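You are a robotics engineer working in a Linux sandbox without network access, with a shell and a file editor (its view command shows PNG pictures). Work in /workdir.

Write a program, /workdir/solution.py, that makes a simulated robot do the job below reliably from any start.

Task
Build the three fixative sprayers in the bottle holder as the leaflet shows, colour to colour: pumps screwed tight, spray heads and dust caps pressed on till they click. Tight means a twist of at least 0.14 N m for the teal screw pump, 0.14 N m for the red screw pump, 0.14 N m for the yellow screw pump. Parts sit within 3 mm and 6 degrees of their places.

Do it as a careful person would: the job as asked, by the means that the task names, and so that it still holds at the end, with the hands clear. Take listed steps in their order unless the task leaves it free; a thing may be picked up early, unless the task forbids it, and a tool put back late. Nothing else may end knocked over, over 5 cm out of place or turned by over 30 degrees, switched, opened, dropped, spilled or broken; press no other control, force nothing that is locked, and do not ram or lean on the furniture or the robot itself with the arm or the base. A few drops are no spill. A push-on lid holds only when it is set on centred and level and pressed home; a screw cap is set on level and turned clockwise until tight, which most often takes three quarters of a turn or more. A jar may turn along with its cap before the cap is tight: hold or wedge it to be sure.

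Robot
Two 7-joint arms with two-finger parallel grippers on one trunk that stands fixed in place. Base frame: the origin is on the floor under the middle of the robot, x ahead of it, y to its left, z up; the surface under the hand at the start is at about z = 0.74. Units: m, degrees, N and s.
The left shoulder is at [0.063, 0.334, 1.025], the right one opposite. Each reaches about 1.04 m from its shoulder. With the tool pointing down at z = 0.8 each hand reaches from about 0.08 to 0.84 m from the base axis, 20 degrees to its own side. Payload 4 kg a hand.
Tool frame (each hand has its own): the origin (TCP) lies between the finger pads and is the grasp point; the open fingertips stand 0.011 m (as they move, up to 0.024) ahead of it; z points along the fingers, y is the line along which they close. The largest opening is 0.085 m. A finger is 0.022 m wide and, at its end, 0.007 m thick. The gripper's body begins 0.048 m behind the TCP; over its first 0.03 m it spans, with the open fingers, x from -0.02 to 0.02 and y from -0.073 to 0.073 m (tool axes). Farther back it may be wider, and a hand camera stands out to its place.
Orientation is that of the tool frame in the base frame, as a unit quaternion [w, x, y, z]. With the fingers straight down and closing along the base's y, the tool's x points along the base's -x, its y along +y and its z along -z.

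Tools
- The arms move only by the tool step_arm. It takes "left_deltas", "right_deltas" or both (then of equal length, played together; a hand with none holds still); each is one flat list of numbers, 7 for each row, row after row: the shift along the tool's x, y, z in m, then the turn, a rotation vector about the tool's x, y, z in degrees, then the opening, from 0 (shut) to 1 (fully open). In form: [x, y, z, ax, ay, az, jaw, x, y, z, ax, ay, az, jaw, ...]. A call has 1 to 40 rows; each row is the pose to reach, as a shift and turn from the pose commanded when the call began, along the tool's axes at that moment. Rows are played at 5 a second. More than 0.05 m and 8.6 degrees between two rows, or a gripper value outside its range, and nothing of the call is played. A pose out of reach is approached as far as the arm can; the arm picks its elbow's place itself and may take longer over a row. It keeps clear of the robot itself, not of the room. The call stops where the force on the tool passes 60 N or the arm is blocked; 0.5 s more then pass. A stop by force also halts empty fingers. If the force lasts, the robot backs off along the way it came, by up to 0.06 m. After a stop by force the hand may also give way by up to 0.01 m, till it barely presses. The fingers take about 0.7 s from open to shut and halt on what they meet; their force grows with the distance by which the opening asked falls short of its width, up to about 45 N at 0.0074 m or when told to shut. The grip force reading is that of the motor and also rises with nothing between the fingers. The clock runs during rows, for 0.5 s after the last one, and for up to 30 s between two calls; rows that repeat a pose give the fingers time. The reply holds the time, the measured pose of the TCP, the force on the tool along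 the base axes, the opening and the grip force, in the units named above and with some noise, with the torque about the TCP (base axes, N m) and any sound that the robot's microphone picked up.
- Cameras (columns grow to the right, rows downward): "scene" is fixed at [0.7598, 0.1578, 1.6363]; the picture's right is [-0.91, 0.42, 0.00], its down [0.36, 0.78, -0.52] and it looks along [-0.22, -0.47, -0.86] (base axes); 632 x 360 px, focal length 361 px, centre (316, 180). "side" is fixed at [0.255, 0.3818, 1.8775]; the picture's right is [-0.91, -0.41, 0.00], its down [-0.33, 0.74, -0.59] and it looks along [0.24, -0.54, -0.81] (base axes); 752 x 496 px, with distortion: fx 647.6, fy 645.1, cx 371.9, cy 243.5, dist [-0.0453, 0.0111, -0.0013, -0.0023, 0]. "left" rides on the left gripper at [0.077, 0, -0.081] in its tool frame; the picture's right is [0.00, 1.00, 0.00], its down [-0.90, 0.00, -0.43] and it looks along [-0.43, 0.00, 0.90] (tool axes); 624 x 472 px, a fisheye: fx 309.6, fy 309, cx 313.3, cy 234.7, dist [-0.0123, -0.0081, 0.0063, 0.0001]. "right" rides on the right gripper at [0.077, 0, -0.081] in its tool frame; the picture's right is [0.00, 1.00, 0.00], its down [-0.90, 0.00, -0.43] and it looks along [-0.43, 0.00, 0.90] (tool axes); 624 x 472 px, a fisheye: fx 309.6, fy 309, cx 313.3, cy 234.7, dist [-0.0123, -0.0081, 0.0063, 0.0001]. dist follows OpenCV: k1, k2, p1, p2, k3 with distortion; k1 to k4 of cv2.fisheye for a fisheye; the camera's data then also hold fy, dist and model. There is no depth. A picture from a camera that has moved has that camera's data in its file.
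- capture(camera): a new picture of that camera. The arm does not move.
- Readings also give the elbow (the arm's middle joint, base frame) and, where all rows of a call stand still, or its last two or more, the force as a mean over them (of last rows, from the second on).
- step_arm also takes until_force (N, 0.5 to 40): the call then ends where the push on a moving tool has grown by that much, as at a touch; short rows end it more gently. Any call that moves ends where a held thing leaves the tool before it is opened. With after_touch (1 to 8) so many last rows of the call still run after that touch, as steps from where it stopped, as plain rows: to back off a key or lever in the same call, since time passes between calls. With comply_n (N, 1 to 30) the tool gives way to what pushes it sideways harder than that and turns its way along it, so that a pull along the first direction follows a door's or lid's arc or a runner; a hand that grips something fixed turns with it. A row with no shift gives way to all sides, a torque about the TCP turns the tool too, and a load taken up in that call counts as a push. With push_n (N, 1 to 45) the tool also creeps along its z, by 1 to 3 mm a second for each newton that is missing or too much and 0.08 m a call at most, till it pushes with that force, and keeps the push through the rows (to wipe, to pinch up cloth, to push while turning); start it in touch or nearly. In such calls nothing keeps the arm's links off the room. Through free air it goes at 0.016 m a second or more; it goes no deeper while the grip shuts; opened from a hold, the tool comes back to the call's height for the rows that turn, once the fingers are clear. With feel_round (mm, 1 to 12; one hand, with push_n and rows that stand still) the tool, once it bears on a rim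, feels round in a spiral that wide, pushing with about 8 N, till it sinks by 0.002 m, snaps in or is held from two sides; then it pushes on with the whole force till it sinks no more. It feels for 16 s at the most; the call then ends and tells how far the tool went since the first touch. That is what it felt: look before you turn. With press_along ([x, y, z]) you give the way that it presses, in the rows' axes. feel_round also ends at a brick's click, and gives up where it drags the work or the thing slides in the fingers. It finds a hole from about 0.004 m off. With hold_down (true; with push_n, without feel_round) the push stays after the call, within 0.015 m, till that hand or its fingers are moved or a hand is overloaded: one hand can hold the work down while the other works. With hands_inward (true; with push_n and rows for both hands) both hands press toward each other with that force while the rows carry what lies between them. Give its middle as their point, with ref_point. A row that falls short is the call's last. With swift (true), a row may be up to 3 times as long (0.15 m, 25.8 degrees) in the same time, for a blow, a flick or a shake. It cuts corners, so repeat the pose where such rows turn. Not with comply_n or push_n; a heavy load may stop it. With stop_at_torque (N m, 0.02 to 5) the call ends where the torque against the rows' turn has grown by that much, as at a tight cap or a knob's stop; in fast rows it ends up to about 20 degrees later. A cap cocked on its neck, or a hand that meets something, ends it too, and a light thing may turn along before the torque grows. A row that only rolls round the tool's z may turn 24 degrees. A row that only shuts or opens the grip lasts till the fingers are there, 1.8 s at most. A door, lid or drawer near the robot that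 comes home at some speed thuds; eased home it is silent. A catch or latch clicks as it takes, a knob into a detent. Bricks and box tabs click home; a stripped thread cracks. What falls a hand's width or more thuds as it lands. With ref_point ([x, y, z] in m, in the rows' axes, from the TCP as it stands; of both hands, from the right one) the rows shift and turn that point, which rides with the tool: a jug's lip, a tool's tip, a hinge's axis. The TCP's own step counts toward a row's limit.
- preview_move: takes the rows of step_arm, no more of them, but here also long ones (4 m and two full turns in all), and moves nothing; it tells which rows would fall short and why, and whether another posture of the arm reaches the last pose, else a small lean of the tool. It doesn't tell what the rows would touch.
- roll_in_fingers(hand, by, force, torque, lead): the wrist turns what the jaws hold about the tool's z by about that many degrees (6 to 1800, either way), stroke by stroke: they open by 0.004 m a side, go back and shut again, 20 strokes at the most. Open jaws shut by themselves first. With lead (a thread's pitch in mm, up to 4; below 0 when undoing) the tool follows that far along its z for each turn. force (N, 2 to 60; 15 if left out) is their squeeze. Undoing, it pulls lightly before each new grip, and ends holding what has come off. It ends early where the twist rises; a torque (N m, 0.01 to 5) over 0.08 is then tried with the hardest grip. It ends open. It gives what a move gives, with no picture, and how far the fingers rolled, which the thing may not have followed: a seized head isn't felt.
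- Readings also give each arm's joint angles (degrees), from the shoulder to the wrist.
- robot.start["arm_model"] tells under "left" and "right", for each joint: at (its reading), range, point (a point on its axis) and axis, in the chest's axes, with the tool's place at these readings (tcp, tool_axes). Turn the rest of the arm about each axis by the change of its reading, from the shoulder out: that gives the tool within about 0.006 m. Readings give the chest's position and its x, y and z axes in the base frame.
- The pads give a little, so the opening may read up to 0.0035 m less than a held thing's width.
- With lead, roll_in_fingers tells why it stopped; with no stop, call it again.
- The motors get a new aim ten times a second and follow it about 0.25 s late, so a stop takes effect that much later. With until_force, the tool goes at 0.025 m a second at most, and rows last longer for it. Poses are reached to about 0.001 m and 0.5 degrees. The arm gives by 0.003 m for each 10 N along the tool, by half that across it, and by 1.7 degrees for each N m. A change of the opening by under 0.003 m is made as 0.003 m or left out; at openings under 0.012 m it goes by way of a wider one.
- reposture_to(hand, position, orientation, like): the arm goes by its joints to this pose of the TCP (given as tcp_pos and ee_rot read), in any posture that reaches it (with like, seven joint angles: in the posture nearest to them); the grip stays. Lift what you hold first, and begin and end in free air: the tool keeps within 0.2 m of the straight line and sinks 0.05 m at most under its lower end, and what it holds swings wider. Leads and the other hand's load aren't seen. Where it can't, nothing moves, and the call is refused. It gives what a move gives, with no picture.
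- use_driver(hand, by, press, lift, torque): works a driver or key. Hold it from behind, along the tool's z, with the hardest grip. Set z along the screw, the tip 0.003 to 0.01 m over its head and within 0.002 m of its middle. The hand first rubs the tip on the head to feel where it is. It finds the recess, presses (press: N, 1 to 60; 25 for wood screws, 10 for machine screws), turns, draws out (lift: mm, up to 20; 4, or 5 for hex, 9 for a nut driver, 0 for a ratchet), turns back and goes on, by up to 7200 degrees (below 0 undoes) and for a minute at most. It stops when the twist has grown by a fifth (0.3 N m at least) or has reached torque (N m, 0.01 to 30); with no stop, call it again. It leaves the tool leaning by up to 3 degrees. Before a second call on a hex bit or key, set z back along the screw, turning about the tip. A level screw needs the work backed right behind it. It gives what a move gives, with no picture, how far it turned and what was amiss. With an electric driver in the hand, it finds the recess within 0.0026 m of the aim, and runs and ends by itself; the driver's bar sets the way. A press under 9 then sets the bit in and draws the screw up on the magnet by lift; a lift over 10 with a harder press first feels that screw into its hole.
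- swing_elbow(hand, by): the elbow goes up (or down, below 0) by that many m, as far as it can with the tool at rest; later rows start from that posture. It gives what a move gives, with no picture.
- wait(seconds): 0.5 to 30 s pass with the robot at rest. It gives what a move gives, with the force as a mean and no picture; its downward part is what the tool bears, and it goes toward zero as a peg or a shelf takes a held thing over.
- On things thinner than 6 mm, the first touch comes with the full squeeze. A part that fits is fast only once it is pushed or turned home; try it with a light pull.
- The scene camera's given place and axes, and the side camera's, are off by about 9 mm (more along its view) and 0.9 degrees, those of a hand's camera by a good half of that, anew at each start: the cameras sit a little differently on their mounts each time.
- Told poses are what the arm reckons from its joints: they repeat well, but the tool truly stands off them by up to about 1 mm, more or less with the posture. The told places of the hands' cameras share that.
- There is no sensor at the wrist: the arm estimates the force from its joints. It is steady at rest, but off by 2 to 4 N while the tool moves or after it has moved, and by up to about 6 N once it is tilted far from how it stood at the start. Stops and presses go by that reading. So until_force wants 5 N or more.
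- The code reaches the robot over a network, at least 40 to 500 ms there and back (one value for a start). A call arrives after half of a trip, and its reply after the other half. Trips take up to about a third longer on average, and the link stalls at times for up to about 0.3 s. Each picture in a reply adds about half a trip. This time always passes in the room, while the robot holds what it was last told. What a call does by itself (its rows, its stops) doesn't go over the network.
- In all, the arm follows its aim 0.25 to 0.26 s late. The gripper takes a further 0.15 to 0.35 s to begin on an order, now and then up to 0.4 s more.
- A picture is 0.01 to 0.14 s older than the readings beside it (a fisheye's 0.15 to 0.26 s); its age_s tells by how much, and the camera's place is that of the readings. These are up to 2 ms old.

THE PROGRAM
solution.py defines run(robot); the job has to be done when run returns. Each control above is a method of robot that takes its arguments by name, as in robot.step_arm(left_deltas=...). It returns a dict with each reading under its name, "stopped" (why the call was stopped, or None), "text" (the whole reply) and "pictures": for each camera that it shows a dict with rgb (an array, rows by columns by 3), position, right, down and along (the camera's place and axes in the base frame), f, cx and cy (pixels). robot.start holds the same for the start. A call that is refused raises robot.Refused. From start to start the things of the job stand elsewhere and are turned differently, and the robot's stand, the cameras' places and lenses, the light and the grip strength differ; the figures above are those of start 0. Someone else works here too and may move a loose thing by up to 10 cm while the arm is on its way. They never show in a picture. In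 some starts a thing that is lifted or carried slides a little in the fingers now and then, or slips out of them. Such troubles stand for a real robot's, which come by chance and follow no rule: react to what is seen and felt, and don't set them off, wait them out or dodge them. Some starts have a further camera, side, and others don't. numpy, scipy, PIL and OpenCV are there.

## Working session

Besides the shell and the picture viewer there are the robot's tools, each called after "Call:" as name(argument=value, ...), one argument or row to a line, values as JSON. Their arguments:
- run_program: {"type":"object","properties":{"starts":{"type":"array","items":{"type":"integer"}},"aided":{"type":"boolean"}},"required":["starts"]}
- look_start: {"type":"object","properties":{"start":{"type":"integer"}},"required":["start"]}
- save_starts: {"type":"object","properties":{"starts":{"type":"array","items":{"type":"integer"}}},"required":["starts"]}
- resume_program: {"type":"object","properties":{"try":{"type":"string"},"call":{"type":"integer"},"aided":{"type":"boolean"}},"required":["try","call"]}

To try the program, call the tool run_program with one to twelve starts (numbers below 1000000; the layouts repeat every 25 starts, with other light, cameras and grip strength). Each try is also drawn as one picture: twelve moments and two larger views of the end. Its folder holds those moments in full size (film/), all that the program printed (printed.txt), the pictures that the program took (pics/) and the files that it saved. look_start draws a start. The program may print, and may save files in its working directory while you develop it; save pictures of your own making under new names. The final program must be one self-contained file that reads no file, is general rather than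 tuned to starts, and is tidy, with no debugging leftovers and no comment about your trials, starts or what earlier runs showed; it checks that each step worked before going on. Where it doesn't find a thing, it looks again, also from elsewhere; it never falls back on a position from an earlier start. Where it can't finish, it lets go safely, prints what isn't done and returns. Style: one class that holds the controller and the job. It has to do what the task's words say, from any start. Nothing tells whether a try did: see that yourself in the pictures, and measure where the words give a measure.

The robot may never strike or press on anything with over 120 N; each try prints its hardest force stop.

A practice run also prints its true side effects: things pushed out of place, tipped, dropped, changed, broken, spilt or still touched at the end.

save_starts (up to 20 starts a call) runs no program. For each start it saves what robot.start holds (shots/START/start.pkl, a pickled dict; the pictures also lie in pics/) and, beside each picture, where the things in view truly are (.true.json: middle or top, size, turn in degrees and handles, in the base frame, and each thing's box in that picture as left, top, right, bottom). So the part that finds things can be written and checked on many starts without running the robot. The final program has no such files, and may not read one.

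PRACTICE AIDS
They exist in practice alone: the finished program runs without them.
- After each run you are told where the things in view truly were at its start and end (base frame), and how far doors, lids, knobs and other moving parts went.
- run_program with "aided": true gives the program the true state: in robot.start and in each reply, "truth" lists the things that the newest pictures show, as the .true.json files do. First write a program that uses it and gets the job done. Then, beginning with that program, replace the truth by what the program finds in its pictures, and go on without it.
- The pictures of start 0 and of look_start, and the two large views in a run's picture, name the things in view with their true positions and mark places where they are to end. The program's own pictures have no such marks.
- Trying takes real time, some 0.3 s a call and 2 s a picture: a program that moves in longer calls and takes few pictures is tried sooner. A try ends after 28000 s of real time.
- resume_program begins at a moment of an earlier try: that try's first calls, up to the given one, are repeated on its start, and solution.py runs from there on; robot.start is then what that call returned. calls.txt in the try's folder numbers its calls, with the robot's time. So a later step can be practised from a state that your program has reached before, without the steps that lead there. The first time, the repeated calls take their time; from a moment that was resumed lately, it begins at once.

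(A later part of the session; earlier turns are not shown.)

```bash
cd /workdir && cat src/d_find.py src/f_plan.py src/z_run.py; cat dev.py; cat mk.py; cat sm.py
```

```text
    def views_of(self, place, views, count):
        """The nearest pictures in which no fixture hides a place."""
        solids, ranked = self.solids(parts=False), []
        for view in views:
            line = place + np.linspace(0.04, 0.6, 30)[:, None] * (view.origin - place)
            if self.in_sight(view, self.project(view, place)) and self.distance(line, solids).min() > 0:
                ranked.append((np.linalg.norm(view.origin - place), len(ranked), view))
        return [view for *_, view in sorted(ranked)[:count]]

    def guess_part(self, kind, colour, place, views, toppled):
        """The best fitting pose of a part near a spot of its colour; `toppled` also tries odd poses."""
        yaws = about(2, np.arange(0, 360, 15))[:, :, 0]
        radius, foot = max(piece[2] for piece in PROFILES[kind]), -PROFILES[kind][0][0]
        if kind == 'pump':
            rises = (0, -0.35, -0.8, 0.35) if toppled else (0, -0.35, -0.8)
            poses = [(radius * UP, level + rise * UP) for level in yaws for rise in rises]
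        elif kind == 'bottle' and toppled:
            poses = [(radius * UP + shift * level, level) for level in yaws for shift in (-0.012, 0, 0.012)]
        elif kind == 'bottle':
            poses = [(foot * UP + shift, UP) for shift in [np.zeros(3), *0.008 * yaws[::3]]]
        else:
            poses = [(foot * UP, UP)] + [(radius * UP, level) for level in yaws[:12:2] if toppled]
        lift = max(0.0, place[2] - self.table - 0.02) if kind != 'bottle' else 0.0
        base = np.array([*place[:2], self.table + lift])
        options = [self.part(kind, colour, base + offset, axis) for offset, axis in poses]
        if len(options) > 3:
            options = options[:1] + sorted(options[1:], key=lambda part: -self.match(part, views[:3], 2.5))[:3]
        for part in options:
            sway = 0.01 if part.axes[2, 2] > 0.99 else 10
            self.fit(part, views, (0.006, 0.006, 0.002 + lift, sway, sway, sway), reaches=(8, 4, 2))
        return max(options, key=lambda part: part.match + 0.05 * part.axes[2, 2])

    def smooth(self, plan, size):
        return cv2.GaussianBlur(plan, (0, 0), size / self.cell)

    def spots(self, plan, height, spacing, floor):
        """The peaks of a plan view that lie outside all known things, strongest first."""
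        points = np.dstack([self.grid, np.full(plan.shape, self.table + height)])
        plan, spots = plan * (self.distance(points, self.solids()) > 0.003), []
        while plan.max() > floor and len(spots) < 16:
            spots.append(points[np.unravel_index(plan.argmax(), plan.shape)])
            plan[np.linalg.norm(points - spots[-1], axis=-1) < spacing] = 0
        return spots

    def find_clutter(self, views):
        """Notes long coloured things that are no part of the job, so that the hand keeps off them."""
        points = np.dstack([self.grid, np.full(self.grid.shape[:2], self.table + 0.018)])
        coloured = self.plan_view(views, self.table + 0.018)[..., :3].max(axis=-1) > 0.5
        labels, count = ndimage.label(coloured & (self.distance(points, self.solids(parts=False)) > 0.02))
        for label in range(1, count + 1):
            blob = points[labels == label]
            middle = blob.mean(axis=0)
            if np.linalg.norm(blob - middle, axis=1).max() > 0.06:
                axes = np.linalg.svd(blob - middle, full_matrices=False)[2].T
                half = np.abs((blob - middle) @ axes).max(axis=0) + [0.01, 0.005, 0.018]
                if half[1] < 0.025:
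                    self.clutter.append((middle, axes, half))

    def find_parts(self, views, wanted, toppled=False, margin=0.0):
        """Looks for the wanted parts (kind, colour) in several pictures and notes those that it finds."""
        for key in wanted:
            self.parts.pop(key, None)
        low, middle, high = (self.plan_view(views, self.table + height) for height in (0.012, 0.04, 0.088))
        shoulders = self.smooth(high[..., WHITE], 0.008) - self.smooth(high[..., WHITE], 0.03)
        options = []
        for colour in range(3):
            bands = self.smooth(middle[..., colour], 0.012)
            searches = [(['bottle'], False, self.spots(shoulders * np.sqrt(bands), 0.088, 0.03, 0.04)),
                        (['cap', 'head', 'pump'], toppled, self.spots(self.smooth(low[..., colour], 0.0035), 0.012, 0.016, 0.25))]
            if toppled:
                searches += [(['bottle'], True, self.spots(self.smooth(low[..., colour], 0.01), 0.02, 0.03, 0.25)),
                             (['cap', 'head', 'pump'], True, self.spots(self.smooth(middle[..., colour], 0.0035), 0.04, 0.016, 0.4))]
            for kinds, odd, spots in searches:
                for place in spots:
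                    near = self.views_of(place, views, 6)
                    for kind in kinds:
                        sure = [part for part in options if part.colour == colour and part.match > LEAST_MATCH[part.kind] + 0.25]
                        settled = any(part.kind == kind or self.overlap(part, place, 0.006) for part in sure)
                        if (kind, colour) in wanted and near and not settled:
                            options.append(self.guess_part(kind, colour, place, near, odd))
        for part in options:
            part.match -= 0.15 * sum(other.kind == part.kind and np.linalg.norm(other.centre - part.centre) < 0.01
                                     for other in self.refuted)
        for part in sorted(options, key=lambda option: -option.match):
            taken = any(self.overlap(other, part.centre, 0.003) for other in self.parts.values())
            if part.match > LEAST_MATCH[part.kind] + margin and (part.kind, part.colour) not in self.parts and not taken:
                self.parts[part.kind, part.colour] = part

    def overlap(self, part, place, margin):
        return self.distance(place[None], self.part_solids(part))[0] < margin

    # ------------------------------------------------------------------ room to move

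    @staticmethod
    def part_solids(part):
        """A part as cylinders: (centre, axes, half sizes); a cylinder has a radius and a half length."""
        return [(part.centre + (low + high) / 2 * part.axes[:, 2], part.axes, np.array([radius, (high - low) / 2]))
                for low, high, radius, _ in part.profile]

    def solids(self, parts=True, without=(), near=None):
        """All that is known to stand on the table, as boxes and cylinders."""
        solids = [(thing.centre + thing.axes @ middle, thing.axes @ axes, np.array(half))
                  for thing in (self.holder, self.stand, self.leaflet) if thing
                  for middle, half, axes in thing.boxes]
        solids += self.clutter * parts
        for part in [*self.sprayers.values()] + [*self.parts.values()] * parts:
            if not any(part is other for other in without):
                solids += self.part_solids(part)
        return [solid for solid in solids if near is None or self.distance(near, [solid], 0.3) < 0.3]

    @staticmethod
    def distance(points, solids, within=0.1):
        """The distance of each point from the nearest solid, up to `within`; below zero inside one."""
        flat = points.reshape(-1, 3)
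        nearest = np.full(len(flat), within)
        for centre, axes, half in solids:
            local = np.abs(flat @ axes - centre @ axes)
            close = np.flatnonzero((local < half[[0, -2, -1]] + within).all(axis=1))
            local = local[close]
            if len(half) == 2:
                local = np.column_stack([np.hypot(local[:, 0], local[:, 1]), local[:, 2]])
            beyond = local - half
            gap = np.linalg.norm(np.maximum(beyond, 0), axis=1) + np.minimum(beyond.max(axis=1), 0)
            nearest[close] = np.minimum(nearest[close], gap)
        return nearest.reshape(points.shape[:-1])

    # ------------------------------------------------------------------ planning

    @staticmethod
    def part_spheres(part):
        """Spheres along a part's axis that fill it: centres and radii."""
        heights, radii = np.array([(height, radius) for low, high, radius, _ in part.profile
                                   for height in np.arange(low + min(radius, high - low) / 2, high, 0.008)]).T
        return part.centre + heights[:, None] * part.axes[:, 2], radii

    @staticmethod
    def carried(part, place, turn):
        """A part that is given in a frame, as seen from outside that frame."""
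        moved = copy(part)
        moved.centre, moved.axes = place + turn @ part.centre, turn @ part.axes
        return moved

    def in_tool(self, part, place, turn):
        return self.carried(part, -place @ turn, turn.T)

    def lack_of_height(self, places, turns, width):
        """By how much poses have to be raised to keep the fingertips off the table."""
        tips = places[..., 2] + self.finger_reach(width) * turns[..., 2, 2]
        corners = tips - 0.011 * np.abs(turns[..., 2, 0]) - (width / 2 + 0.011) * np.abs(turns[..., 2, 1])
        return np.maximum(0, self.table + 0.003 - corners)

    def best_pose(self, places, turns, ways, width, solids, merit):
        """The best of several poses at which the hand opens or shuts on a width, or None if none will do.

        `ways` holds, per pose, the shifts from it that the hand has to pass on its way in and out.
        """
        passed, lean = places[:, None] + ways, angle_between(turns[..., 2], -UP)
        angles, slack = self.joints(passed, turns[:, None])
        slack = slack.min(axis=1)
        merit = merit + 2 * ramp(slack, 5, 30) - lean / 60 - np.abs(angles[:, 0, 6]) / 400
        usable = np.flatnonzero((slack > 5) & (lean < 72) & np.isfinite(merit))
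        gaps = self.clearance(places[usable], turns[usable], width + 0.007, solids)
        rough = (merit[usable] + 5 * np.sqrt(ramp(gaps, 0, 0.016)))[gaps > 0.001]
        usable, best = usable[gaps > 0.001][np.argsort(-rough)[:25]], None
        for opening, worth in ((max(width + 0.018, 0.02), 1.0), (max(width + 0.007, 0.0125), 0.0)):
            gaps = self.clearance(passed[usable], turns[usable, None], opening, solids).min(axis=1)
            for index, gap, score in zip(usable, gaps, merit[usable] + worth + 5 * np.sqrt(ramp(gaps, 0, 0.016))):
                if gap > 0.001 and (best is None or score > best.score):
                    best = SimpleNamespace(place=places[index], turn=turns[index], width=width, opening=opening,
                                           score=score, gap=gap)
        return best

    def best_grasp(self, part, tilt, hold):
        """The best way to take a part by a hold, with a given angle between the hand and the part's axis."""
        anchor, width, depth = hold
        spins = about(2, np.arange(0, 360, 7.5))
        turns = np.concatenate([part.axes @ spins @ about(1, signed) @ DOWN for signed in {tilt, -tilt}])
        turns = turns[turns[:, 2, 2] < -0.3]
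        turns, aside = np.tile(turns, (3, 1, 1)), np.repeat([0.0, 0.004, -0.004], len(turns))
        # A small part is taken with the lower corner of leaning fingers.
        along_pad = aside - 0.009 * turns[:, 2, 0] * (part.kind in ('head', 'cap'))
        places = (part.centre + anchor * part.axes[:, 2] - along_pad[:, None] * turns[..., 0]
                  - (self.finger_reach(width) - depth) * turns[..., 2])
        lack = self.lack_of_height(places, turns, width)
        places, solids = places + lack[:, None] * UP, self.solids(without=[part], near=part.centre)
        ways = -np.linspace(0, self.standoff(part), 5)[:, None] * turns[:, None, :, 2]
        eyes = places + ways[:, -1] + turns @ CAMERA_IN_TOOL
        sight = part.centre + np.linspace(0.15, 1, 12)[:, None] * (eyes[:, None] - part.centre)
        merit = -3.0 * (self.distance(sight, solids, 0.01).min(axis=1) < 0.006)
        merit -= 2 * ramp(angle_between(eyes - part.centre, UP), 35, 65) + 200 * np.abs(aside)
        merit -= 3 * np.abs(turns[:, 2, 1]) + 0.7 * HOLDS[part.kind].index(hold) ** 0.5
        for key, missed in self.misses:
            if key == (part.kind, part.colour):
                merit -= 3 * ramp(np.sum(turns * missed, axis=(1, 2)), 2.2, 2.9)
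        merit[(lack > 0.5 * depth) | (np.abs(along_pad) > 0.008)] = -np.inf
        solids += [solid for solid in self.part_solids(part) if 2 * solid[2][0] > width + 0.002]
        return self.best_pose(places, turns, ways, width, solids, merit)

    @staticmethod
    def standoff(part):
        """How far back along the fingers the hand waits and looks before it takes a part."""
        return 0.08 if part.kind == 'bottle' else 0.06

    def best_placing(self, held, width, targets):
        """The best way to bring a part that is held (given in the tool's frame) to one of some poses."""
        placings = []
        for target in targets:
            turns = target.axes @ about(2, np.arange(0, 360, 15)) @ frame_along(held.axes[:, 2]).T
            turns = turns[np.abs(turns[:, 2, 1]) < 0.15]
            places = target.centre - turns @ held.centre
            lack, shares = self.lack_of_height(places, turns, width), np.linspace(0, 1, 4)[:, None]
            ways = np.concatenate([shares * (HOVER[held.kind] * UP + 0 * places[:, None]),
                                   -shares * self.standoff(held) * turns[:, None, :, 2]], axis=1)
            own = [self.parts.get((held.kind, held.colour))]
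            own += [self.sprayers.get(held.colour)] * bool(target.centre[2] > self.table + 0.1)
            placing = self.best_pose(places + lack[:, None] * UP, turns, ways, width,
                                     self.solids(without=own, near=target.centre),
                                     np.where(lack > 0.012, -np.inf, -200 * lack))
            if placing:
                placing.target = target
                placings.append(placing)
        return max(placings, key=lambda placing: placing.score, default=None)

    def rests(self, part):
        """Poses on the open table for a part, in groups: upright, lying, upside down."""
        points = np.dstack([self.grid, np.full(self.grid.shape[:2], self.table + 0.02)])[::5, ::5].reshape(-1, 3)
        points = points[((points[:, :2] > self.region[0]) & (points[:, :2] < self.region[1])).all(axis=1)]
        solids = self.solids(without=[self.parts.get((part.kind, part.colour))])
        reach = np.linalg.norm((points - self.shoulder)[:, :2], axis=1)
        score = self.distance(points, solids, 0.085) - 0.3 * np.maximum(0, np.abs(reach - 0.54) - 0.07)
        score -= 0.05 * np.linalg.norm(points - self.holder.centre, axis=1)
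        upright, lying, inverted = [], [], []
        for _ in range(2):
            floor = points[score.argmax()] - 0.02 * UP
            score[np.linalg.norm(points - floor, axis=1) < 0.1] = -np.inf
            inward = unit((self.shoulder - floor) * [1, 1, 0])
            for axis in about(2, [-90, -45, 0, 45, 90]) @ inward:
                lying.append(self.part(part.kind, part.colour, floor + HOLDS[part.kind][0][1] / 2 * UP, axis))
            if part.kind != 'pump':
                upright.append(self.part(part.kind, part.colour, floor - part.profile[0][0] * UP, UP))
            if part.kind in ('head', 'cap'):
                inverted.append(self.part(part.kind, part.colour, floor + part.profile[-1][1] * UP, -UP))
        return [[rest for rest in group if self.distance(self.part_spheres(rest)[0], solids).min() > 0.03]
                for group in (upright, lying, inverted)]

    def plan(self, part, to_sprayer=True):
        """A grasp that takes a part straight into its sprayer; failing that, one that gives it a better rest."""
        kind, grasps, options = part.kind, {}, []
        stages = [(FITTING_TILTS[kind], HOLDS[kind][:1], [self.seat(kind, part.colour)] if to_sprayer else [])]
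        stages += [(TILTS, HOLDS[kind], targets) for targets in self.rests(part)]
        for stage, (tilts, holds, targets) in enumerate(stages):
            for tilt in tilts if targets else ():
                for hold in holds:
                    if (tilt, hold) not in grasps:
                        grasps[tilt, hold] = self.best_grasp(part, tilt, hold)
                grasp = max(filter(None, (grasps[tilt, hold] for hold in holds)), key=lambda g: g.score, default=None)
                placing = grasp and self.best_placing(self.in_tool(part, grasp.place, grasp.turn), grasp.width, targets)
                if placing:
                    options.append((grasp.score + 0.3 * placing.score - 3 * stage, stage == 0, grasp))
            if any(grasp.gap > 0.005 for *_, grasp in options):
                break
        if not options:
            return None
        _, direct, grasp = max(options, key=lambda option: option[0])
        grasp.direct = direct
        return grasp


def run(robot):
    SprayerBuilder(robot).run()


# ======================= development harness
import pickle as _pk, time as _time, traceback as _tb
np.set_printoptions(precision=4,suppress=True,linewidth=250)
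_NAME={'bottle':'small %s bottle','pump':'%s screw pump','head':'%s spray head','cap':'%s dust cap'}
_F=open('dev.txt','w',buffering=1); _TH={}; _PICS=[]; _DEPTH=[0]; _N=[0]; _B=[None]
def _p(*a): print('  '*_DEPTH[0]+' '.join(str(x) for x in a),file=_F)
class _Proxy:
    def __init__(s,r): s._r=r; s.start=r.start; s.Refused=r.Refused
    def __getattr__(s,n):
        f=getattr(s._r,n)
        def g(**k):
            r=f(**k); _N[0]+=1
            for t in r.get('truth') or []: _TH[t['name']]=t
            if n=='capture':
                b=_B[0]; p=dict(r['pictures'][k['camera']]); p['rgb']=cv2.imencode('.png',p['rgb'])[1]
                p.update(read={a:v for a,v in b.state.items() if a!='pictures'},truth=r.get('truth'),call=_N[0],held=copy(b.held),mount=b.mount.copy()); _PICS.append(p)
                _p(f'#{_N[0]} PIC {len(_PICS)-1}')
            else:
                h='left' if 'left_deltas' in k else 'right'
                ex=[l for l in r['text'].split('\n') if not l.startswith(('clock','left_','right_','chest','left joints','right joints'))]
                o={a:v for a,v in k.items() if not a.endswith('deltas') and a not in('position','orientation','like','hand')}
                _p(f'#{_N[0]}',n[:4],len(k.get(h+'_deltas',[]))//7,o or '',r['clock'],r[h+'_tcp_pos'],'F',r[h+'_wrist_force'],'Tz',r[h+'_torque'][2],'w',r[h+'_width'],'q',[round(a) for a in r[h+'_joint angles']],(r['stopped'] or '')[:75],[e[:110] for e in ex if not e.startswith('stopped')] or '')
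            return r
        return g
def _tc(p): return p.centre+p.axes[:,2]*{'bottle':0.0005,'pump':-0.03075}.get(p.kind,0)
def _err(p):
    t=_TH.get(_NAME[p.kind]%COLOURS[p.colour])
    s=f'{p.kind}{p.colour} {p.centre} ax {p.axes[:,2].round(2)} m {p.match:.2f}'
    return s+(f" | err {((_tc(p)-t['centre'])*1000).round(1)} tilt {angle_between(p.axes[:,2],UP):.0f}/{t['tilt']}" if t else '')
def _short(x):
    if isinstance(x,SimpleNamespace):
        if hasattr(x,'profile'): return _err(x)
        if hasattr(x,'gap'): return f"pose {x.place} z {x.turn[:,2].round(2)} x {x.turn[:,0].round(2)} w {x.width:.3f} open {x.opening:.3f} gap {x.gap:.3f} {getattr(x,'direct','')}"
        return '.'
    if isinstance(x,np.ndarray): return x.round(4) if x.ndim==1 else '.'
    if isinstance(x,list): return f'[{len(x)}]'
    return x
def _wrap(n,after=None):
    f=getattr(SprayerBuilder,n)
    def g(self,*a,**k):
        _p('>'+n,*[_short(x) for x in a if n not in('take',)]); _DEPTH[0]+=1
        try: r=f(self,*a,**k)
        finally: _DEPTH[0]-=1
        _p('<'+n,_short(r),after(self,a,r) if after else ''); return r
    setattr(SprayerBuilder,n,g)
def _stack(b,a,r):
    c=COLOURS[r.colour]; return f'socket off {((r.centre-b.seat("bottle",r.colour).centre)*1000).round(1)} '+' '.join(f"{k[0]}{(np.array(_TH[_NAME[k]%c]['centre'])*1000).round().astype(int)}t{_TH[_NAME[k]%c]['tilt']}" for k in PROFILES if _NAME[k]%c in _TH and list(PROFILES).index(k)<=list(PROFILES).index(r.kind))
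for _n in 'fit_part search plan take confirm put_down insert screw press_from_above bear_down stroke lower_in press_on inspect make_room let_go turn_over'.split():
    if hasattr(SprayerBuilder,_n): _wrap(_n)
_wrap('explore',lambda b,a,r:f'mount {b.mount} holder {b.holder.centre} {b.holder.slots}\n'+'\n'.join(_err(p) for p in b.parts.values()))
_wrap('find_parts',lambda b,a,r:[_err(b.parts[k]) for k in a[1] if k in b.parts] if len(a[1])<4 else '')
_wrap('measure_hold',lambda b,a,r:f'{b.held.centre} {b.held.axes[:,2].round(3)} '+_err(b.carried(b.held,*b.pose())) if b.held else '')
_mh0=SprayerBuilder.measure_hold
def _mh1(self,view):
    h=self.held; _p('EXPECT',h.centre,h.axes[:,2].round(3),_err(self.carried(h,*self.pose()))); return _mh0(self,view)
SprayerBuilder.measure_hold=_mh1
_ss0=SprayerBuilder.see_sprayer
def _ss2(self,v,k,c,raised=0.0):
    r=_ss0(self,v,k,c,raised); _p(f'see {k}{c}+{raised} m {r.match:.2f}',_stack(self,None,r)); return r
SprayerBuilder.see_sprayer=_ss2
def run(robot):
    t0=_time.time(); b=_B[0]=SprayerBuilder(_Proxy(robot))
    try: b.run()
    except Exception: _p(_tb.format_exc()); print(_tb.format_exc()[-600:])
    _pk.dump(_PICS,open('pics.pkl','wb'))
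    print('calls',_N[0],'pics',len(_PICS),'clock',b.state['clock'],'real',round(_time.time()-t0),'done',len(b.done))
import glob,sys
s=''.join(open(f).read() for f in sorted(glob.glob('/workdir/src/[a-z]_*.py')))
if 'final' not in sys.argv:
    s+=open('/workdir/dev.py').read()
    for f in sys.argv[1:]: s+=open(f).read()
open('/workdir/solution.py','w').write(s); compile(s,'s','exec'); print(len(s.split('\n')),'lines')
"""sm.py RUN : compact event summary"""
import sys,glob,re
for d in sorted(glob.glob(f'runs/{sys.argv[1]}*'),key=lambda d:int(d.split('start')[1])):
    out=[];cur=''
    for l in open(d+'/dev.txt'):
        s=l.strip()
        m=re.match(r'#(\d+)',s)
        if m: n=m.group(1)
        if s.startswith('>fit_part'):
            k=s.split()[1:]; cur=f'{k[0][0]}{k[1]}@{n}:'; out.append(cur)
        elif not out: continue
        elif s.startswith('<plan'): out[-1]+=' NOPLAN' if 'None' in s[:12] else ('' if s.endswith('True') else ' reloc')+(' gap'+re.search(r'gap (\S+)',s).group(1) if float(re.search(r'gap (\S+)',s).group(1))<0.005 else '')
        elif s.startswith('<confirm None'): out[-1]+=' GONE'
        elif s.startswith('<take False'): out[-1]+=' take!'
        elif s.startswith('<search'): out[-1]+=' search'+s[8]
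        elif s.startswith('<measure_hold False'): out[-1]+=' HOLD?'
        elif s.startswith('<lower_in False'): out[-1]+=' LOWER!'
        elif s.startswith('<press_on False'): out[-1]+=' PRESS!'
        elif s.startswith('<insert False'): out[-1]+=' ins!'
        elif s.startswith('<stroke'): out[-1]+=' %.2f'%float(re.sub(r'[^-\d.]','',s[8:].replace('np.float64',''))[:6]) if hard else '.'
        elif s.startswith('>stroke'): hard='40' in s
        elif s.startswith('<screw False'): out[-1]+=' SCREW!'
        elif s.startswith('<press_from'): out[-1]+=' above'+s.split()[1][0]
        elif s.startswith('<inspect'): out[-1]+='+' if 'True' in s else '-'
        elif s.startswith(('>make_room','>let_go','>turn_over')) : out[-1]+=' '+s.split()[0].upper()
        elif 'left the tool' in s or 'held thing' in s: out[-1]+=' SLIP#'+n
        elif m and ' repo ' in s: out[-1]+=' repo'
        elif m and 'snap' in s: out[-1]+=' snap'
        elif m and re.search('thud|crack',s): out[-1]+=' '+re.search('thud|crack',s).group(0)+'#'+n
        elif s.startswith('Traceback'): out[-1]+=' CRASH'
    print(d.split('/')[-1],' | '.join(out))
```

```bash
cd /workdir && cat x_exp1.py; cat ed.py; cat pv.py; cat tly.py; ls; ls runs | tail -20
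```

```text
def _yaws(b,c):
    b.robot.capture(camera='right'); y=[_TH[_NAME[k]%COLOURS[c]]['yaw'] for k in ('bottle','pump')]
    _p('YAW',y,round((y[1]-y[0]+180)%360-180,1),_TH[_NAME['pump']%COLOURS[c]]['centre'])
_st=SprayerBuilder.stroke; _C=[0]
def _st2(self,f):
    r=_st(self,f); _yaws(self,_C[0]); return r
SprayerBuilder.stroke=_st2
def _wedge(b,c,off):
    home=b.seat('bottle',c).centre
    home[2]=b.seat('pump',c).centre[2]+COLLAR_TOP+b.finger_reach(STEP_WIDTH)+0.001
    wound=about(2,STROKE/2-b.joints(home,about(2,180)@DOWN)[0][6]+180)@DOWN
    b.opening=STEP_WIDTH+0.016; b.travel(home+0.04*UP,wound); b.ease_to(home,wound); b.grip(STEP_WIDTH-0.008)
    _p('WEDGE',off); b.bear_down(45); pl,tu=b.pose()
    b.step([b.rows_to(pl+[off,0,0],tu)]*2); b.strain.ahead=b.strain.ahead+[off,0,0]
    for i in range(6):
        if not b.roll(48,8,push_n=45,stop_at_torque=0.4): break
    b.ease_off(); b.grip(STEP_WIDTH+0.016); _yaws(b,c); b.move(home+0.05*UP)
def _lay(b,key,group):
    part=b.parts[key]; targets=b.rests(part)[group]
    best=None
    for tilt in ((45,55) if group==1 else (135,125,115)):
        g=b.best_grasp(part,tilt,HOLDS[part.kind][0])
        pl=g and b.best_placing(b.in_tool(part,g.place,g.turn),g.width,targets)
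        if pl and (best is None or g.score+pl.score>best[0]): best=(g.score+pl.score,g)
    if best is None: _p('NOLAY',key,group); return False
    if not b.take(key,best[1]): return False
    pl=b.best_placing(b.held,b.held.width,targets)
    b.travel(pl.place+0.05*UP,pl.turn); b.move(pl.place-0.003*UP,pl.turn,stride=0.005,until_force=6)
    b.parts[key]=pl.target; b.release(pl.opening); return True
def _shots(b,key):
    p=b.parts[key]; _p('SHOTS',key,_err(p))
    for yaw,tilt,d in ((90,5,.3),(180,-20,.3),(270,5,.3),(135,25,.3),(225,25,.3),(90,15,.18),(180,15,.18),(270,15,.18),(20,15,.18)):
        b.look_at(p.centre,d,yaw,tilt)
def _build(b):
    b.park_other_arm(); b.explore()
    for c in range(3): any(b.fit_part('bottle',c) for _ in range(3))
    for c in (2,):
        _C[0]=c; any(b.fit_part('pump',c) for _ in range(4))
        for off in (0,0.003,-0.003,0.005): _wedge(b,c,off)
    for key in (('head',0),('cap',1)):
        if _lay(b,key,1):
            _shots(b,key)
            b.parts[key]=b.confirm(b.parts[key],b.look()) or b.parts[key]
            if _lay(b,key,2): _shots(b,key)
SprayerBuilder.build=_build
def sub(f,a,b,n=1):
    f=f if '/' in f else __import__('glob').glob(f'/workdir/src/{f}_*.py')[0]
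    s=open(f).read(); assert s.count(a)>=1,(f,a); open(f,'w').write(s.replace(a,b) if n==0 else s.replace(a,b,n))
def cut(f,a,b,new):
    """replace from marker a up to (not including) marker b"""
    f=f if '/' in f else __import__('glob').glob(f'/workdir/src/{f}_*.py')[0]
    s=open(f).read(); i=s.index(a); j=s.index(b,i+1) if b else len(s); open(f,'w').write(s[:i]+new+s[j:])
"""pv.py run idx... : montage of pictures with held outline"""
from off import *
def load(run):
    P=pickle.load(open(f'runs/{run}/pics.pkl','rb'))
    for p in P: p['rgb']=cv2.imdecode(p['rgb'],1)
    b=SprayerBuilder(Fake(int(run.split('start')[-1]))); mkview(b,P[0]); b.mount=P[-1]['mount']
    return b,P
def pose(p): r=p['read']; return np.array(r['right_tcp_pos']),q2R(r['right_ee_rot'])
if __name__=='__main__':
    b,P=load(sys.argv[1]); ims=[]
    for i in sys.argv[2:]:
        p=P[int(i)]; v=mkview(b,p); im=draw(b,v,[b.carried(p['held'],*pose(p))] if p['held'] else [],1); cv2.putText(im,i,(5,20),0,.7,(255,255,255)); ims.append(im)
    save('m1.png',M(ims,min(3,len(ims))))
from pv import *
import re
ims=[]
for run in ('022_start5','022_start14','022_start15'):
    b,P=load(run); T=open(f'runs/{run}/dev.txt').read()
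    for m in re.finditer(r"SHOTS \('(\w+)', (\d)\).*((?:\n\s*#.*)*)",T):
        row=[]
        for i in list(map(int,re.findall(r'PIC (\d+)',m.group(3))))[:9]:
            v=mkview(b,P[i]); th=[t for t in P[i]['truth'] if t['name']==NAME[m.group(1)]%COLOURS[int(m.group(2))]][0]
            c=(b.project(v,np.array(th['centre'])-[0,0,.001])).astype(int)
            im=cv2.resize(np.pad(P[i]['rgb'],((50,50),(50,50),(0,0)))[c[1]+10:c[1]+90,c[0]+10:c[0]+90],None,fx=2.2,fy=2.2,interpolation=cv2.INTER_CUBIC); row.append(im)
        ims+=row+[row[0]*0]*(9-len(row))
save('m1.png',M(ims,9))
base.py
cal0.py
cal4.pkl
cam.py
col.py
core.py
dev.py
e1.py
e2.py
e3.py
ed.py
kin.py
lay.py
m1.png
m2.png
m3.png
mk.py
mont.py
off.py
pics
pv.py
runs
seg.sh
shots
sm.py
solution.py
src
start0
summ.py
t1.py
t2.py
t3.py
t_collect.py
tdraw.py
tfind.py
thold.py
tly.py
tplan.py
tplan2.py
tpump.py
tside.py
vw.py
w0.pkl
w1.pkl
w10.pkl
w11.pkl
w2.pkl
w24.pkl
w3.pkl
w5.pkl
w6.pkl
w7.pkl
w8.pkl
w9.pkl
x_exp1.py
x_nohold.py
x_side.py
018_start2
018_start24
018_start3
018_start5
018_start6
018_start7
018_start8
018_start9
019_start5
020_start0
020_start2
020_start5
020_start8
021_start0
021_start12
021_start13
021_start5
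022_start14
022_start15
022_start5
```

```bash
cd /workdir && grep -n -A60 "WEDGE" runs/022_start5/dev.txt | cut -c1-210 | head -120
```

```text
317:WEDGE 0
318->bear_down 45
319-  #178 step 2  373.0 [0.6007, -0.3762, 0.886] F [-1.7, -0.1, 7.4] Tz 0.04 w 0.0197 q [-36, 60, -73, 78, 57, 82, 105]  
320-  #179 step 2  374.0 [0.6003, -0.3764, 0.886] F [-2.0, -1.1, 12.9] Tz -0.02 w 0.0197 q [-37, 60, -73, 78, 57, 81, 105]  
321-  #180 step 2  375.0 [0.6013, -0.3755, 0.886] F [-4.5, -1.5, 18.4] Tz -0.03 w 0.0197 q [-36, 60, -72, 78, 57, 82, 105]  
322-  #181 step 2  375.9 [0.6009, -0.3761, 0.8856] F [-5.6, -1.0, 25.2] Tz 0.03 w 0.0197 q [-36, 60, -72, 78, 57, 81, 105]  
323-  #182 step 2  376.9 [0.6004, -0.3761, 0.8855] F [-5.4, -0.7, 31.0] Tz -0.03 w 0.0197 q [-37, 60, -72, 78, 57, 81, 105]  
324-  #183 step 2  377.8 [0.6006, -0.376, 0.8854] F [-6.4, -1.2, 38.0] Tz -0.03 w 0.0197 q [-36, 60, -72, 78, 57, 81, 105]  
325-  #184 step 2  378.8 [0.601, -0.3761, 0.8853] F [-6.6, -0.5, 42.7] Tz 0.01 w 0.0197 q [-36, 61, -72, 78, 57, 82, 106]  
326-  #185 step 2  379.8 [0.6006, -0.3761, 0.8852] F [-6.1, 0.2, 45.8] Tz 0.11 w 0.0197 q [-36, 60, -72, 78, 57, 81, 105]  
327-<bear_down None 
328-#186 step 2  380.7 [0.6007, -0.3761, 0.8852] F [-6.0, 0.3, 45.9] Tz 0.05 w 0.0197 q [-36, 60, -72, 78, 57, 81, 105]  
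329-#187 step 6 {'push_n': 45, 'stop_at_torque': 0.4} 383.8 [0.6001, -0.376, 0.8852] F [-9.7, -1.4, 46.2] Tz 0.17 w 0.0197 q [-34, 55, -62, 78, 48, 76, 63]  
330-#188 step 6 {'push_n': 45, 'stop_at_torque': 0.4} 386.1 [0.5997, -0.3757, 0.8853] F [-10.3, -1.2, 46.2] Tz 0.4 w 0.0197 q [-30, 50, -50, 78, 39, 70, 21]  
331-#189 step 6 {'push_n': 45, 'stop_at_torque': 0.4} 387.9 [0.6001, -0.3748, 0.8857] F [-10.4, 0.8, 43.8] Tz 0.3 w 0.0197 q [-25, 46, -38, 78, 29, 66, -20]  
332-#190 step 6 {'push_n': 45, 'stop_at_torque': 0.4} 389.8 [0.6008, -0.3749, 0.8854] F [-10.0, 3.2, 43.4] Tz 0.19 w 0.0197 q [-18, 43, -24, 78, 18, 63, -61]  
333-#191 step 6 {'push_n': 45, 'stop_at_torque': 0.4} 391.6 [0.6007, -0.3735, 0.8851] F [-11.0, 2.4, 43.2] Tz 0.25 w 0.0197 q [-10, 40, -10, 79, 7, 61, -101]  
334-#192 step 6 {'push_n': 45, 'stop_at_torque': 0.4} 393.4 [0.6019, -0.3744, 0.8854] F [-8.4, 3.9, 45.1] Tz 0.24 w 0.0197 q [-3, 40, 4, 79, -3, 61, -140]  
335-#193 step 4  394.8 [0.6008, -0.3753, 0.8855] F [-0.3, 1.0, 1.9] Tz -0.11 w 0.0197 q [-2, 40, 5, 79, -4, 62, -141]  
336-#194 step 4  396.5 [0.6007, -0.3755, 0.8846] F [-1.0, -0.2, -0.9] Tz -0.15 w 0.0351 q [-2, 40, 5, 79, -4, 62, -141]  
337-#195 PIC 32
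338-YAW [62.0, -31.0] -93.0 [0.599, -0.375, 0.823]
339-#196 step 4  398.0 [0.5995, -0.3759, 0.936] F [0.0, -0.1, -0.4] Tz -0.16 w 0.0351 q [-2, 37, 6, 75, -4, 69, -141]  
340-#197 step 25  403.6 [0.6001, -0.3764, 0.93] F [-0.6, 0.8, -1.4] Tz -0.05 w 0.0351 q [-23, 42, -34, 74, 23, 71, -3]  
341-#198 step 21  408.4 [0.599, -0.3755, 0.9261] F [-1.4, 1.1, 0.2] Tz -0.23 w 0.0351 q [-34, 52, -64, 75, 46, 80, 112]  
342-#199 step 8 {'until_force': 8} 410.5 [0.5994, -0.3763, 0.8933] F [-0.9, 0.3, -0.3] Tz -0.1 w 0.0351 q [-34, 54, -62, 78, 48, 76, 110]  
343-#200 step 3 {'until_force': 8} 411.7 [0.5994, -0.3765, 0.8862] F [-0.8, -0.9, -0.9] Tz 0.07 w 0.0351 q [-35, 54, -62, 79, 48, 74, 110]  
344-#201 step 4  413.9 [0.5995, -0.3765, 0.8864] F [-0.7, -0.7, -0.8] Tz 0.06 w 0.0192 q [-35, 54, -62, 79, 48, 74, 110]  
345:WEDGE 0.003
346->bear_down 45
347-  #202 step 2  414.8 [0.5996, -0.3764, 0.8863] F [-2.4, -1.0, 5.9] Tz 0.07 w 0.0192 q [-35, 54, -62, 79, 48, 74, 110]  
348-  #203 step 2  415.8 [0.5997, -0.3763, 0.8863] F [-3.8, -1.3, 12.7] Tz 0.07 w 0.0192 q [-35, 54, -62, 79, 48, 74, 110]  
349-  #204 step 2  416.8 [0.6003, -0.3761, 0.8865] F [-4.2, -1.8, 18.4] Tz 0.09 w 0.0192 q [-34, 54, -62, 79, 48, 74, 110]  
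350-  #205 step 2  417.7 [0.6002, -0.3763, 0.8864] F [-4.1, -1.4, 24.8] Tz 0.11 w 0.0197 q [-35, 54, -62, 79, 48, 74, 110]  
351-  #206 step 2  418.7 [0.5998, -0.3762, 0.886] F [-2.2, -1.2, 29.7] Tz 0.15 w 0.0197 q [-35, 54, -62, 79, 48, 74, 110]  
352-  #207 step 2  419.6 [0.5999, -0.3763, 0.8857] F [-1.7, 0.7, 35.5] Tz 0.12 w 0.0197 q [-34, 54, -62, 79, 48, 74, 110]  
353-  #208 step 2  420.6 [0.5998, -0.3763, 0.8856] F [-2.6, 0.7, 41.8] Tz 0.12 w 0.0197 q [-35, 54, -62, 79, 48, 74, 110]  
354-  #209 step 2  421.6 [0.5997, -0.3763, 0.8856] F [-1.7, 0.7, 44.9] Tz 0.12 w 0.0197 q [-35, 54, -62, 79, 48, 74, 110]  
355-<bear_down None 
356-#210 step 2  422.5 [0.5999, -0.3764, 0.8855] F [-7.2, 1.4, 45.9] Tz 0.1 w 0.0197 q [-34, 54, -62, 79, 48, 74, 110]  
357-#211 step 6 {'push_n': 45, 'stop_at_torque': 0.4} 424.4 [0.5998, -0.3766, 0.8852] F [-8.8, 0.4, 46.7] Tz 0.2 w 0.0197 q [-31, 50, -50, 79, 38, 69, 69]  
358-#212 step 6 {'push_n': 45, 'stop_at_torque': 0.4} 426.2 [0.5997, -0.3762, 0.8854] F [-9.9, 1.6, 45.8] Tz 0.03 w 0.0197 q [-25, 46, -38, 78, 28, 66, 28]  
359-#213 step 6 {'push_n': 45, 'stop_at_torque': 0.4} 428.4 [0.5999, -0.3761, 0.8856] F [-9.2, 4.8, 44.3] Tz 0.01 w 0.0197 q [-19, 43, -25, 79, 18, 63, -12]  
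360-#214 step 6 {'push_n': 45, 'stop_at_torque': 0.4} 430.9 [0.6008, -0.3761, 0.8858] F [-3.2, 0.9, 2.6] Tz -0.15 w 0.0197 q [-14, 41, -15, 78, 11, 62, -39] stopped in row 5 (right hand): the torque grew by the
361-#215 step 4  432.7 [0.6015, -0.3768, 0.8846] F [-0.3, 0.2, 0.3] Tz -0.13 w 0.0348 q [-14, 41, -15, 79, 11, 62, -39]  
362-#216 PIC 33
363-YAW [-110.0, 156.0] -94.0 [0.6, -0.375, 0.823]
364-#217 step 4  434.2 [0.5996, -0.3759, 0.9366] F [-0.8, 0.0, -0.1] Tz -0.19 w 0.0348 q [-14, 38, -16, 75, 10, 69, -38]  
365-#218 step 25  439.7 [0.5995, -0.3762, 0.9274] F [-1.4, 0.3, -1.1] Tz -0.11 w 0.0348 q [-31, 47, -52, 75, 37, 75, 98]  
366-#219 step 5  441.3 [0.5996, -0.3759, 0.9256] F [-1.2, -0.3, 0.5] Tz -0.11 w 0.0348 q [-32, 49, -56, 75, 41, 76, 115]  
367-#220 step 8 {'until_force': 8} 443.5 [0.5999, -0.3759, 0.8931] F [-1.3, -0.4, 0.8] Tz -0.13 w 0.0348 q [-32, 51, -56, 78, 43, 73, 113]  
368-#221 step 3 {'until_force': 8} 444.6 [0.5996, -0.3758, 0.8863] F [-0.9, -1.1, 0.0] Tz -0.2 w 0.0348 q [-32, 52, -56, 78, 43, 72, 113]  
369-#222 step 4  446.6 [0.5996, -0.3758, 0.8864] F [-0.9, -1.2, 0.3] Tz -0.2 w 0.0197 q [-32, 52, -56, 78, 43, 72, 113]  
370:WEDGE -0.003
371->bear_down 45
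372-  #223 step 2  447.6 [0.6, -0.3753, 0.8863] F [-2.5, -0.8, 6.5] Tz -0.18 w 0.0197 q [-32, 52, -56, 78, 43, 72, 113]  
373-  #224 step 2  448.5 [0.5998, -0.3755, 0.8863] F [-0.1, -0.2, 11.2] Tz -0.16 w 0.0197 q [-32, 52, -56, 79, 43, 71, 113]  
374-  #225 step 2  449.5 [0.5999, -0.3755, 0.8862] F [-2.2, 0.7, 17.8] Tz -0.18 w 0.0197 q [-32, 52, -56, 79, 43, 71, 113]  
375-  #226 step 2  450.4 [0.5999, -0.3755, 0.8862] F [-0.7, 2.1, 23.5] Tz -0.12 w 0.0197 q [-32, 52, -56, 79, 43, 71, 113]  
376-  #227 step 2  451.4 [0.6, -0.3754, 0.8861] F [-2.4, 2.9, 31.0] Tz -0.12 w 0.0197 q [-32, 52, -55, 78, 43, 72, 113]  
377-  #228 step 2  452.4 [0.5999, -0.3756, 0.886] F [-1.0, 5.2, 34.7] Tz -0.04 w 0.0197 q [-32, 52, -56, 79, 43, 71, 113]  
378-  #229 step 2  453.3 [0.6, -0.3755, 0.8859] F [-1.3, 5.9, 41.0] Tz 0.02 w 0.0197 q [-32, 52, -55, 78, 43, 72, 113]  
379-  #230 step 2  454.3 [0.5998, -0.3758, 0.8859] F [-0.5, 6.4, 46.0] Tz -0.11 w 0.0197 q [-32, 52, -55, 79, 43, 71, 113]  
380-<bear_down None 
381-#231 step 2  455.3 [0.5987, -0.377, 0.8856] F [3.1, 6.6, 43.1] Tz -0.13 w 0.0197 q [-33, 51, -56, 80, 43, 70, 113]  
382-#232 step 6 {'push_n': 45, 'stop_at_torque': 0.4} 456.9 [0.5993, -0.3769, 0.8853] F [-1.3, 0.1, 2.6] Tz -0.1 w 0.0197 q [-31, 49, -50, 79, 39, 69, 96] stopped in row 3 (right hand): the torque grew by the a
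383-#233 step 4  458.8 [0.5995, -0.3771, 0.8847] F [-0.4, 0.3, -0.3] Tz -0.19 w 0.0351 q [-31, 49, -50, 79, 39, 69, 96]  
384-#234 PIC 34
385-YAW [-129.0, 137.0] -94.0 [0.6, -0.376, 0.823]
386-#235 step 4  460.3 [0.5992, -0.3757, 0.9361] F [-0.5, -0.4, -1.6] Tz 0.02 w 0.0351 q [-31, 46, -52, 75, 36, 75, 98]  
387-#236 step 6  462.1 [0.5998, -0.3763, 0.9261] F [-1.7, -1.1, 0.0] Tz -0.11 w 0.0351 q [-32, 49, -56, 75, 40, 76, 116]  
388-#237 step 8 {'until_force': 8} 464.2 [0.5996, -0.3763, 0.8927] F [-1.3, -0.3, -0.2] Tz -0.14 w 0.0351 q [-32, 51, -55, 78, 42, 72, 114]  
389-#238 step 3 {'until_force': 8} 465.4 [0.5997, -0.3763, 0.8865] F [-1.2, -0.3, 1.2] Tz -0.2 w 0.0351 q [-32, 51, -55, 78, 42, 72, 113]  
390-#239 step 4  467.4 [0.5997, -0.3762, 0.8865] F [-1.2, -0.2, 1.3] Tz -0.2 w 0.0197 q [-32, 51, -55, 78, 42, 72, 113]  
391:WEDGE 0.005
392->bear_down 45
393-  #240 step 2  468.3 [0.5998, -0.3761, 0.8865] F [-2.8, -0.3, 8.1] Tz -0.2 w 0.0197 q [-32, 51, -55, 78, 42, 72, 113]  
394-  #241 step 2  469.3 [0.6, -0.3761, 0.8865] F [-4.3, -0.5, 14.7] Tz -0.19 w 0.0197 q [-32, 51, -55, 78, 42, 72, 113]  
395-  #242 step 2  470.2 [0.5998, -0.3761, 0.8864] F [-4.1, -0.1, 20.6] Tz -0.18 w 0.0197 q [-32, 51, -55, 79, 42, 71, 113]  
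396-  #243 step 2  471.2 [0.6004, -0.376, 0.8866] F [-5.2, 0.6, 26.8] Tz -0.18 w 0.0197 q [-32, 51, -55, 79, 42, 71, 113]  
397-  #244 step 2  472.2 [0.6, -0.3759, 0.8862] F [-6.0, -0.7, 31.3] Tz -0.17 w 0.0197 q [-32, 51, -54, 79, 42, 71, 113]  
398-  #245 step 2  473.1 [0.5998, -0.3763, 0.8856] F [-4.8, -0.6, 35.9] Tz -0.19 w 0.0197 q [-32, 51, -54, 79, 42, 71, 113]  
399-  #246 step 2  474.1 [0.5999, -0.3763, 0.8855] F [-5.1, -1.3, 42.9] Tz -0.19 w 0.0197 q [-32, 51, -54, 79, 42, 71, 113]  
400-  #247 step 2  475.1 [0.5999, -0.3763, 0.8854] F [-6.1, -1.4, 46.0] Tz -0.19 w 0.0197 q [-32, 51, -54, 79, 42, 71, 113]  
401-<bear_down None 
402-#248 step 2  476.0 [0.602, -0.3761, 0.8857] F [-11.1, 0.6, 46.8] Tz -0.3 w 0.0197 q [-31, 52, -54, 77, 42, 72, 114]  
403-#249 step 6 {'push_n': 45, 'stop_at_torque': 0.4} 477.3 [0.6026, -0.3765, 0.8856] F [-1.5, -0.9, 3.7] Tz -0.15 w 0.0197 q [-30, 51, -51, 77, 39, 71, 102] stopped in row 3 (right hand): the torque grew by th
404-#250 step 4  479.1 [0.6024, -0.3756, 0.885] F [-0.6, -0.3, 1.0] Tz -0.14 w 0.0348 q [-30, 51, -50, 77, 39, 71, 101]  
405-#251 PIC 35
406-YAW [-143.0, 124.0] -93.0 [0.6, -0.375, 0.823]
407-#252 step 4  480.5 [0.5994, -0.3764, 0.9355] F [0.3, 0.6, -1.1] Tz -0.06 w 0.0348 q [-30, 47, -52, 73, 36, 77, 104]  
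408->take
409-  #253 step 18  484.8 [0.6484, -0.0432, 0.8011] F [-0.9, 2.8, -1.6] Tz -0.19 w 0.0321 q [-16, 85, -62, 53, 9, 65, 96]  
410-  #254 PIC 36
411-  >confirm head0 [0.6315 0.0156 0.7456] ax [-0. -0.  1.] m 1.00 | err [ 0.5 -1.4 -2.4] tilt 0/0 .
412-  <confirm head0 [0.6304 0.0163 0.7456] ax [-0. -0.  1.] m 0.67 | err [-0.6 -0.7 -2.4] tilt 0/0 
413-  #255 step 12 {'until_force': 8} 487.9 [0.6353, -0.0011, 0.769] F [-1.4, 1.9, -1.0] Tz -0.13 w 0.0321 q [-12, 87, -61, 55, 9, 60, 96]  
414-  #256 step 3 {'until_force': 8} 489.0 [0.634, 0.0044, 0.7647] F [-1.1, 1.5, -1.8] Tz -0.19 w 0.0321 q [-12, 87, -61, 54, 9, 60, 96]  
415-  #257 step 4  491.0 [0.634, 0.0044, 0.7648] F [-1.1, 1.5, -1.7] Tz -0.18 w 0.0149 q [-12, 87, -61, 54, 9, 60, 96]  
416-  #258 step 4  492.3 [0.6336, 0.0051, 0.77] F [-1.8, 0.8, -1.3] Tz -0.35 w 0.0149 q [-12, 87, -61, 54, 9, 60, 95]  
417-  #259 step 8  494.5 [0.6339, 0.0049, 0.8501] F [-1.3, 2.6, -0.9] Tz -0.22 w 0.0149 q [-12, 79, -62, 56, 7, 63, 91]  
418-<take True 
419-#260 step 21  499.3 [0.471, -0.1025, 0.8186] F [-0.3, -0.4, 0.3] Tz 0.05 w 0.0149 q [39, 49, -17, 93, 48, 68, 34]  
420-#261 step 12 {'until_force': 6} 502.3 [0.4711, -0.1025, 0.7653] F [-0.8, 0.7, 2.6] Tz 0.01 w 0.0149 q [40, 54, -15, 93, 51, 64, 30]  
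421-#262 step 4  504.1 [0.471, -0.1025, 0.7653] F [-0.2, 0.8, 1.0] Tz -0.03 w 0.0324 q [40, 54, -15, 93, 51, 64, 30]  
422-#263 step 7  506.0 [0.456, -0.0717, 0.8147] F [-1.2, -0.2, -0.4] Tz 0.08 w 0.0324 q [42, 50, -18, 89, 46, 71, 33]  
423-SHOTS ('head', 0) head0 [ 0.48   -0.12    0.7455] ax [-0.45  0.89  0.  ] m 0.00 | err [ 3.   0.  -1.5] tilt 90/90
424-#264 step 25  512.4 [0.4739, -0.1585, 0.8996] F [-1.9, -0.5, -0.3] Tz -0.08 w 0.0853 q [31, 27, 6, 101, 3, 50, -64]  
425-#265 step 10  515.0 [0.4798, -0.1879, 0.9309] F [-1.0, 0.4, -0.4] Tz -0.12 w 0.0853 q [27, 24, 16, 99, -13, 57, -95]  
426-#266 PIC 37
427-#267 step 17  519.1 [0.4639, -0.1204, 0.9412] F [-0.6, 0.6, -0.7] Tz -0.22 w 0.0853 q [37, 16, 2, 112, 18, 36, -48]  
428-#268 PIC 38
429-#269 step 17  523.1 [0.4797, -0.0511, 0.9296] F [-1.8, 0.1, -0.7] Tz 0.06 w 0.0853 q [22, 37, -25, 81, 20, 70, 40]  
430-#270 PIC 39
431-#271 step 11  526.0 [0.5518, -0.042, 0.896] F [-0.5, 0.8, -0.4] Tz -0.02 w 0.0853 q [31, 66, -10, 28, 14, 111, 10]  
432-#272 PIC 40
433-#273 step 24  531.5 [0.4798, -0.1418, 0.824] F [-1.0, 1.3, 0.1] Tz -0.16 w 0.0853 q [19, 35, 7, 107, -30, 39, -80]  
434-#274 PIC 41
435-#275 step 17  535.6 [0.5014, -0.1196, 0.8241] F [-2.4, 0.6, -1.2] Tz -0.12 w 0.0853 q [18, 48, -8, 79, 0, 67, -24]  
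436-#276 PIC 42
```

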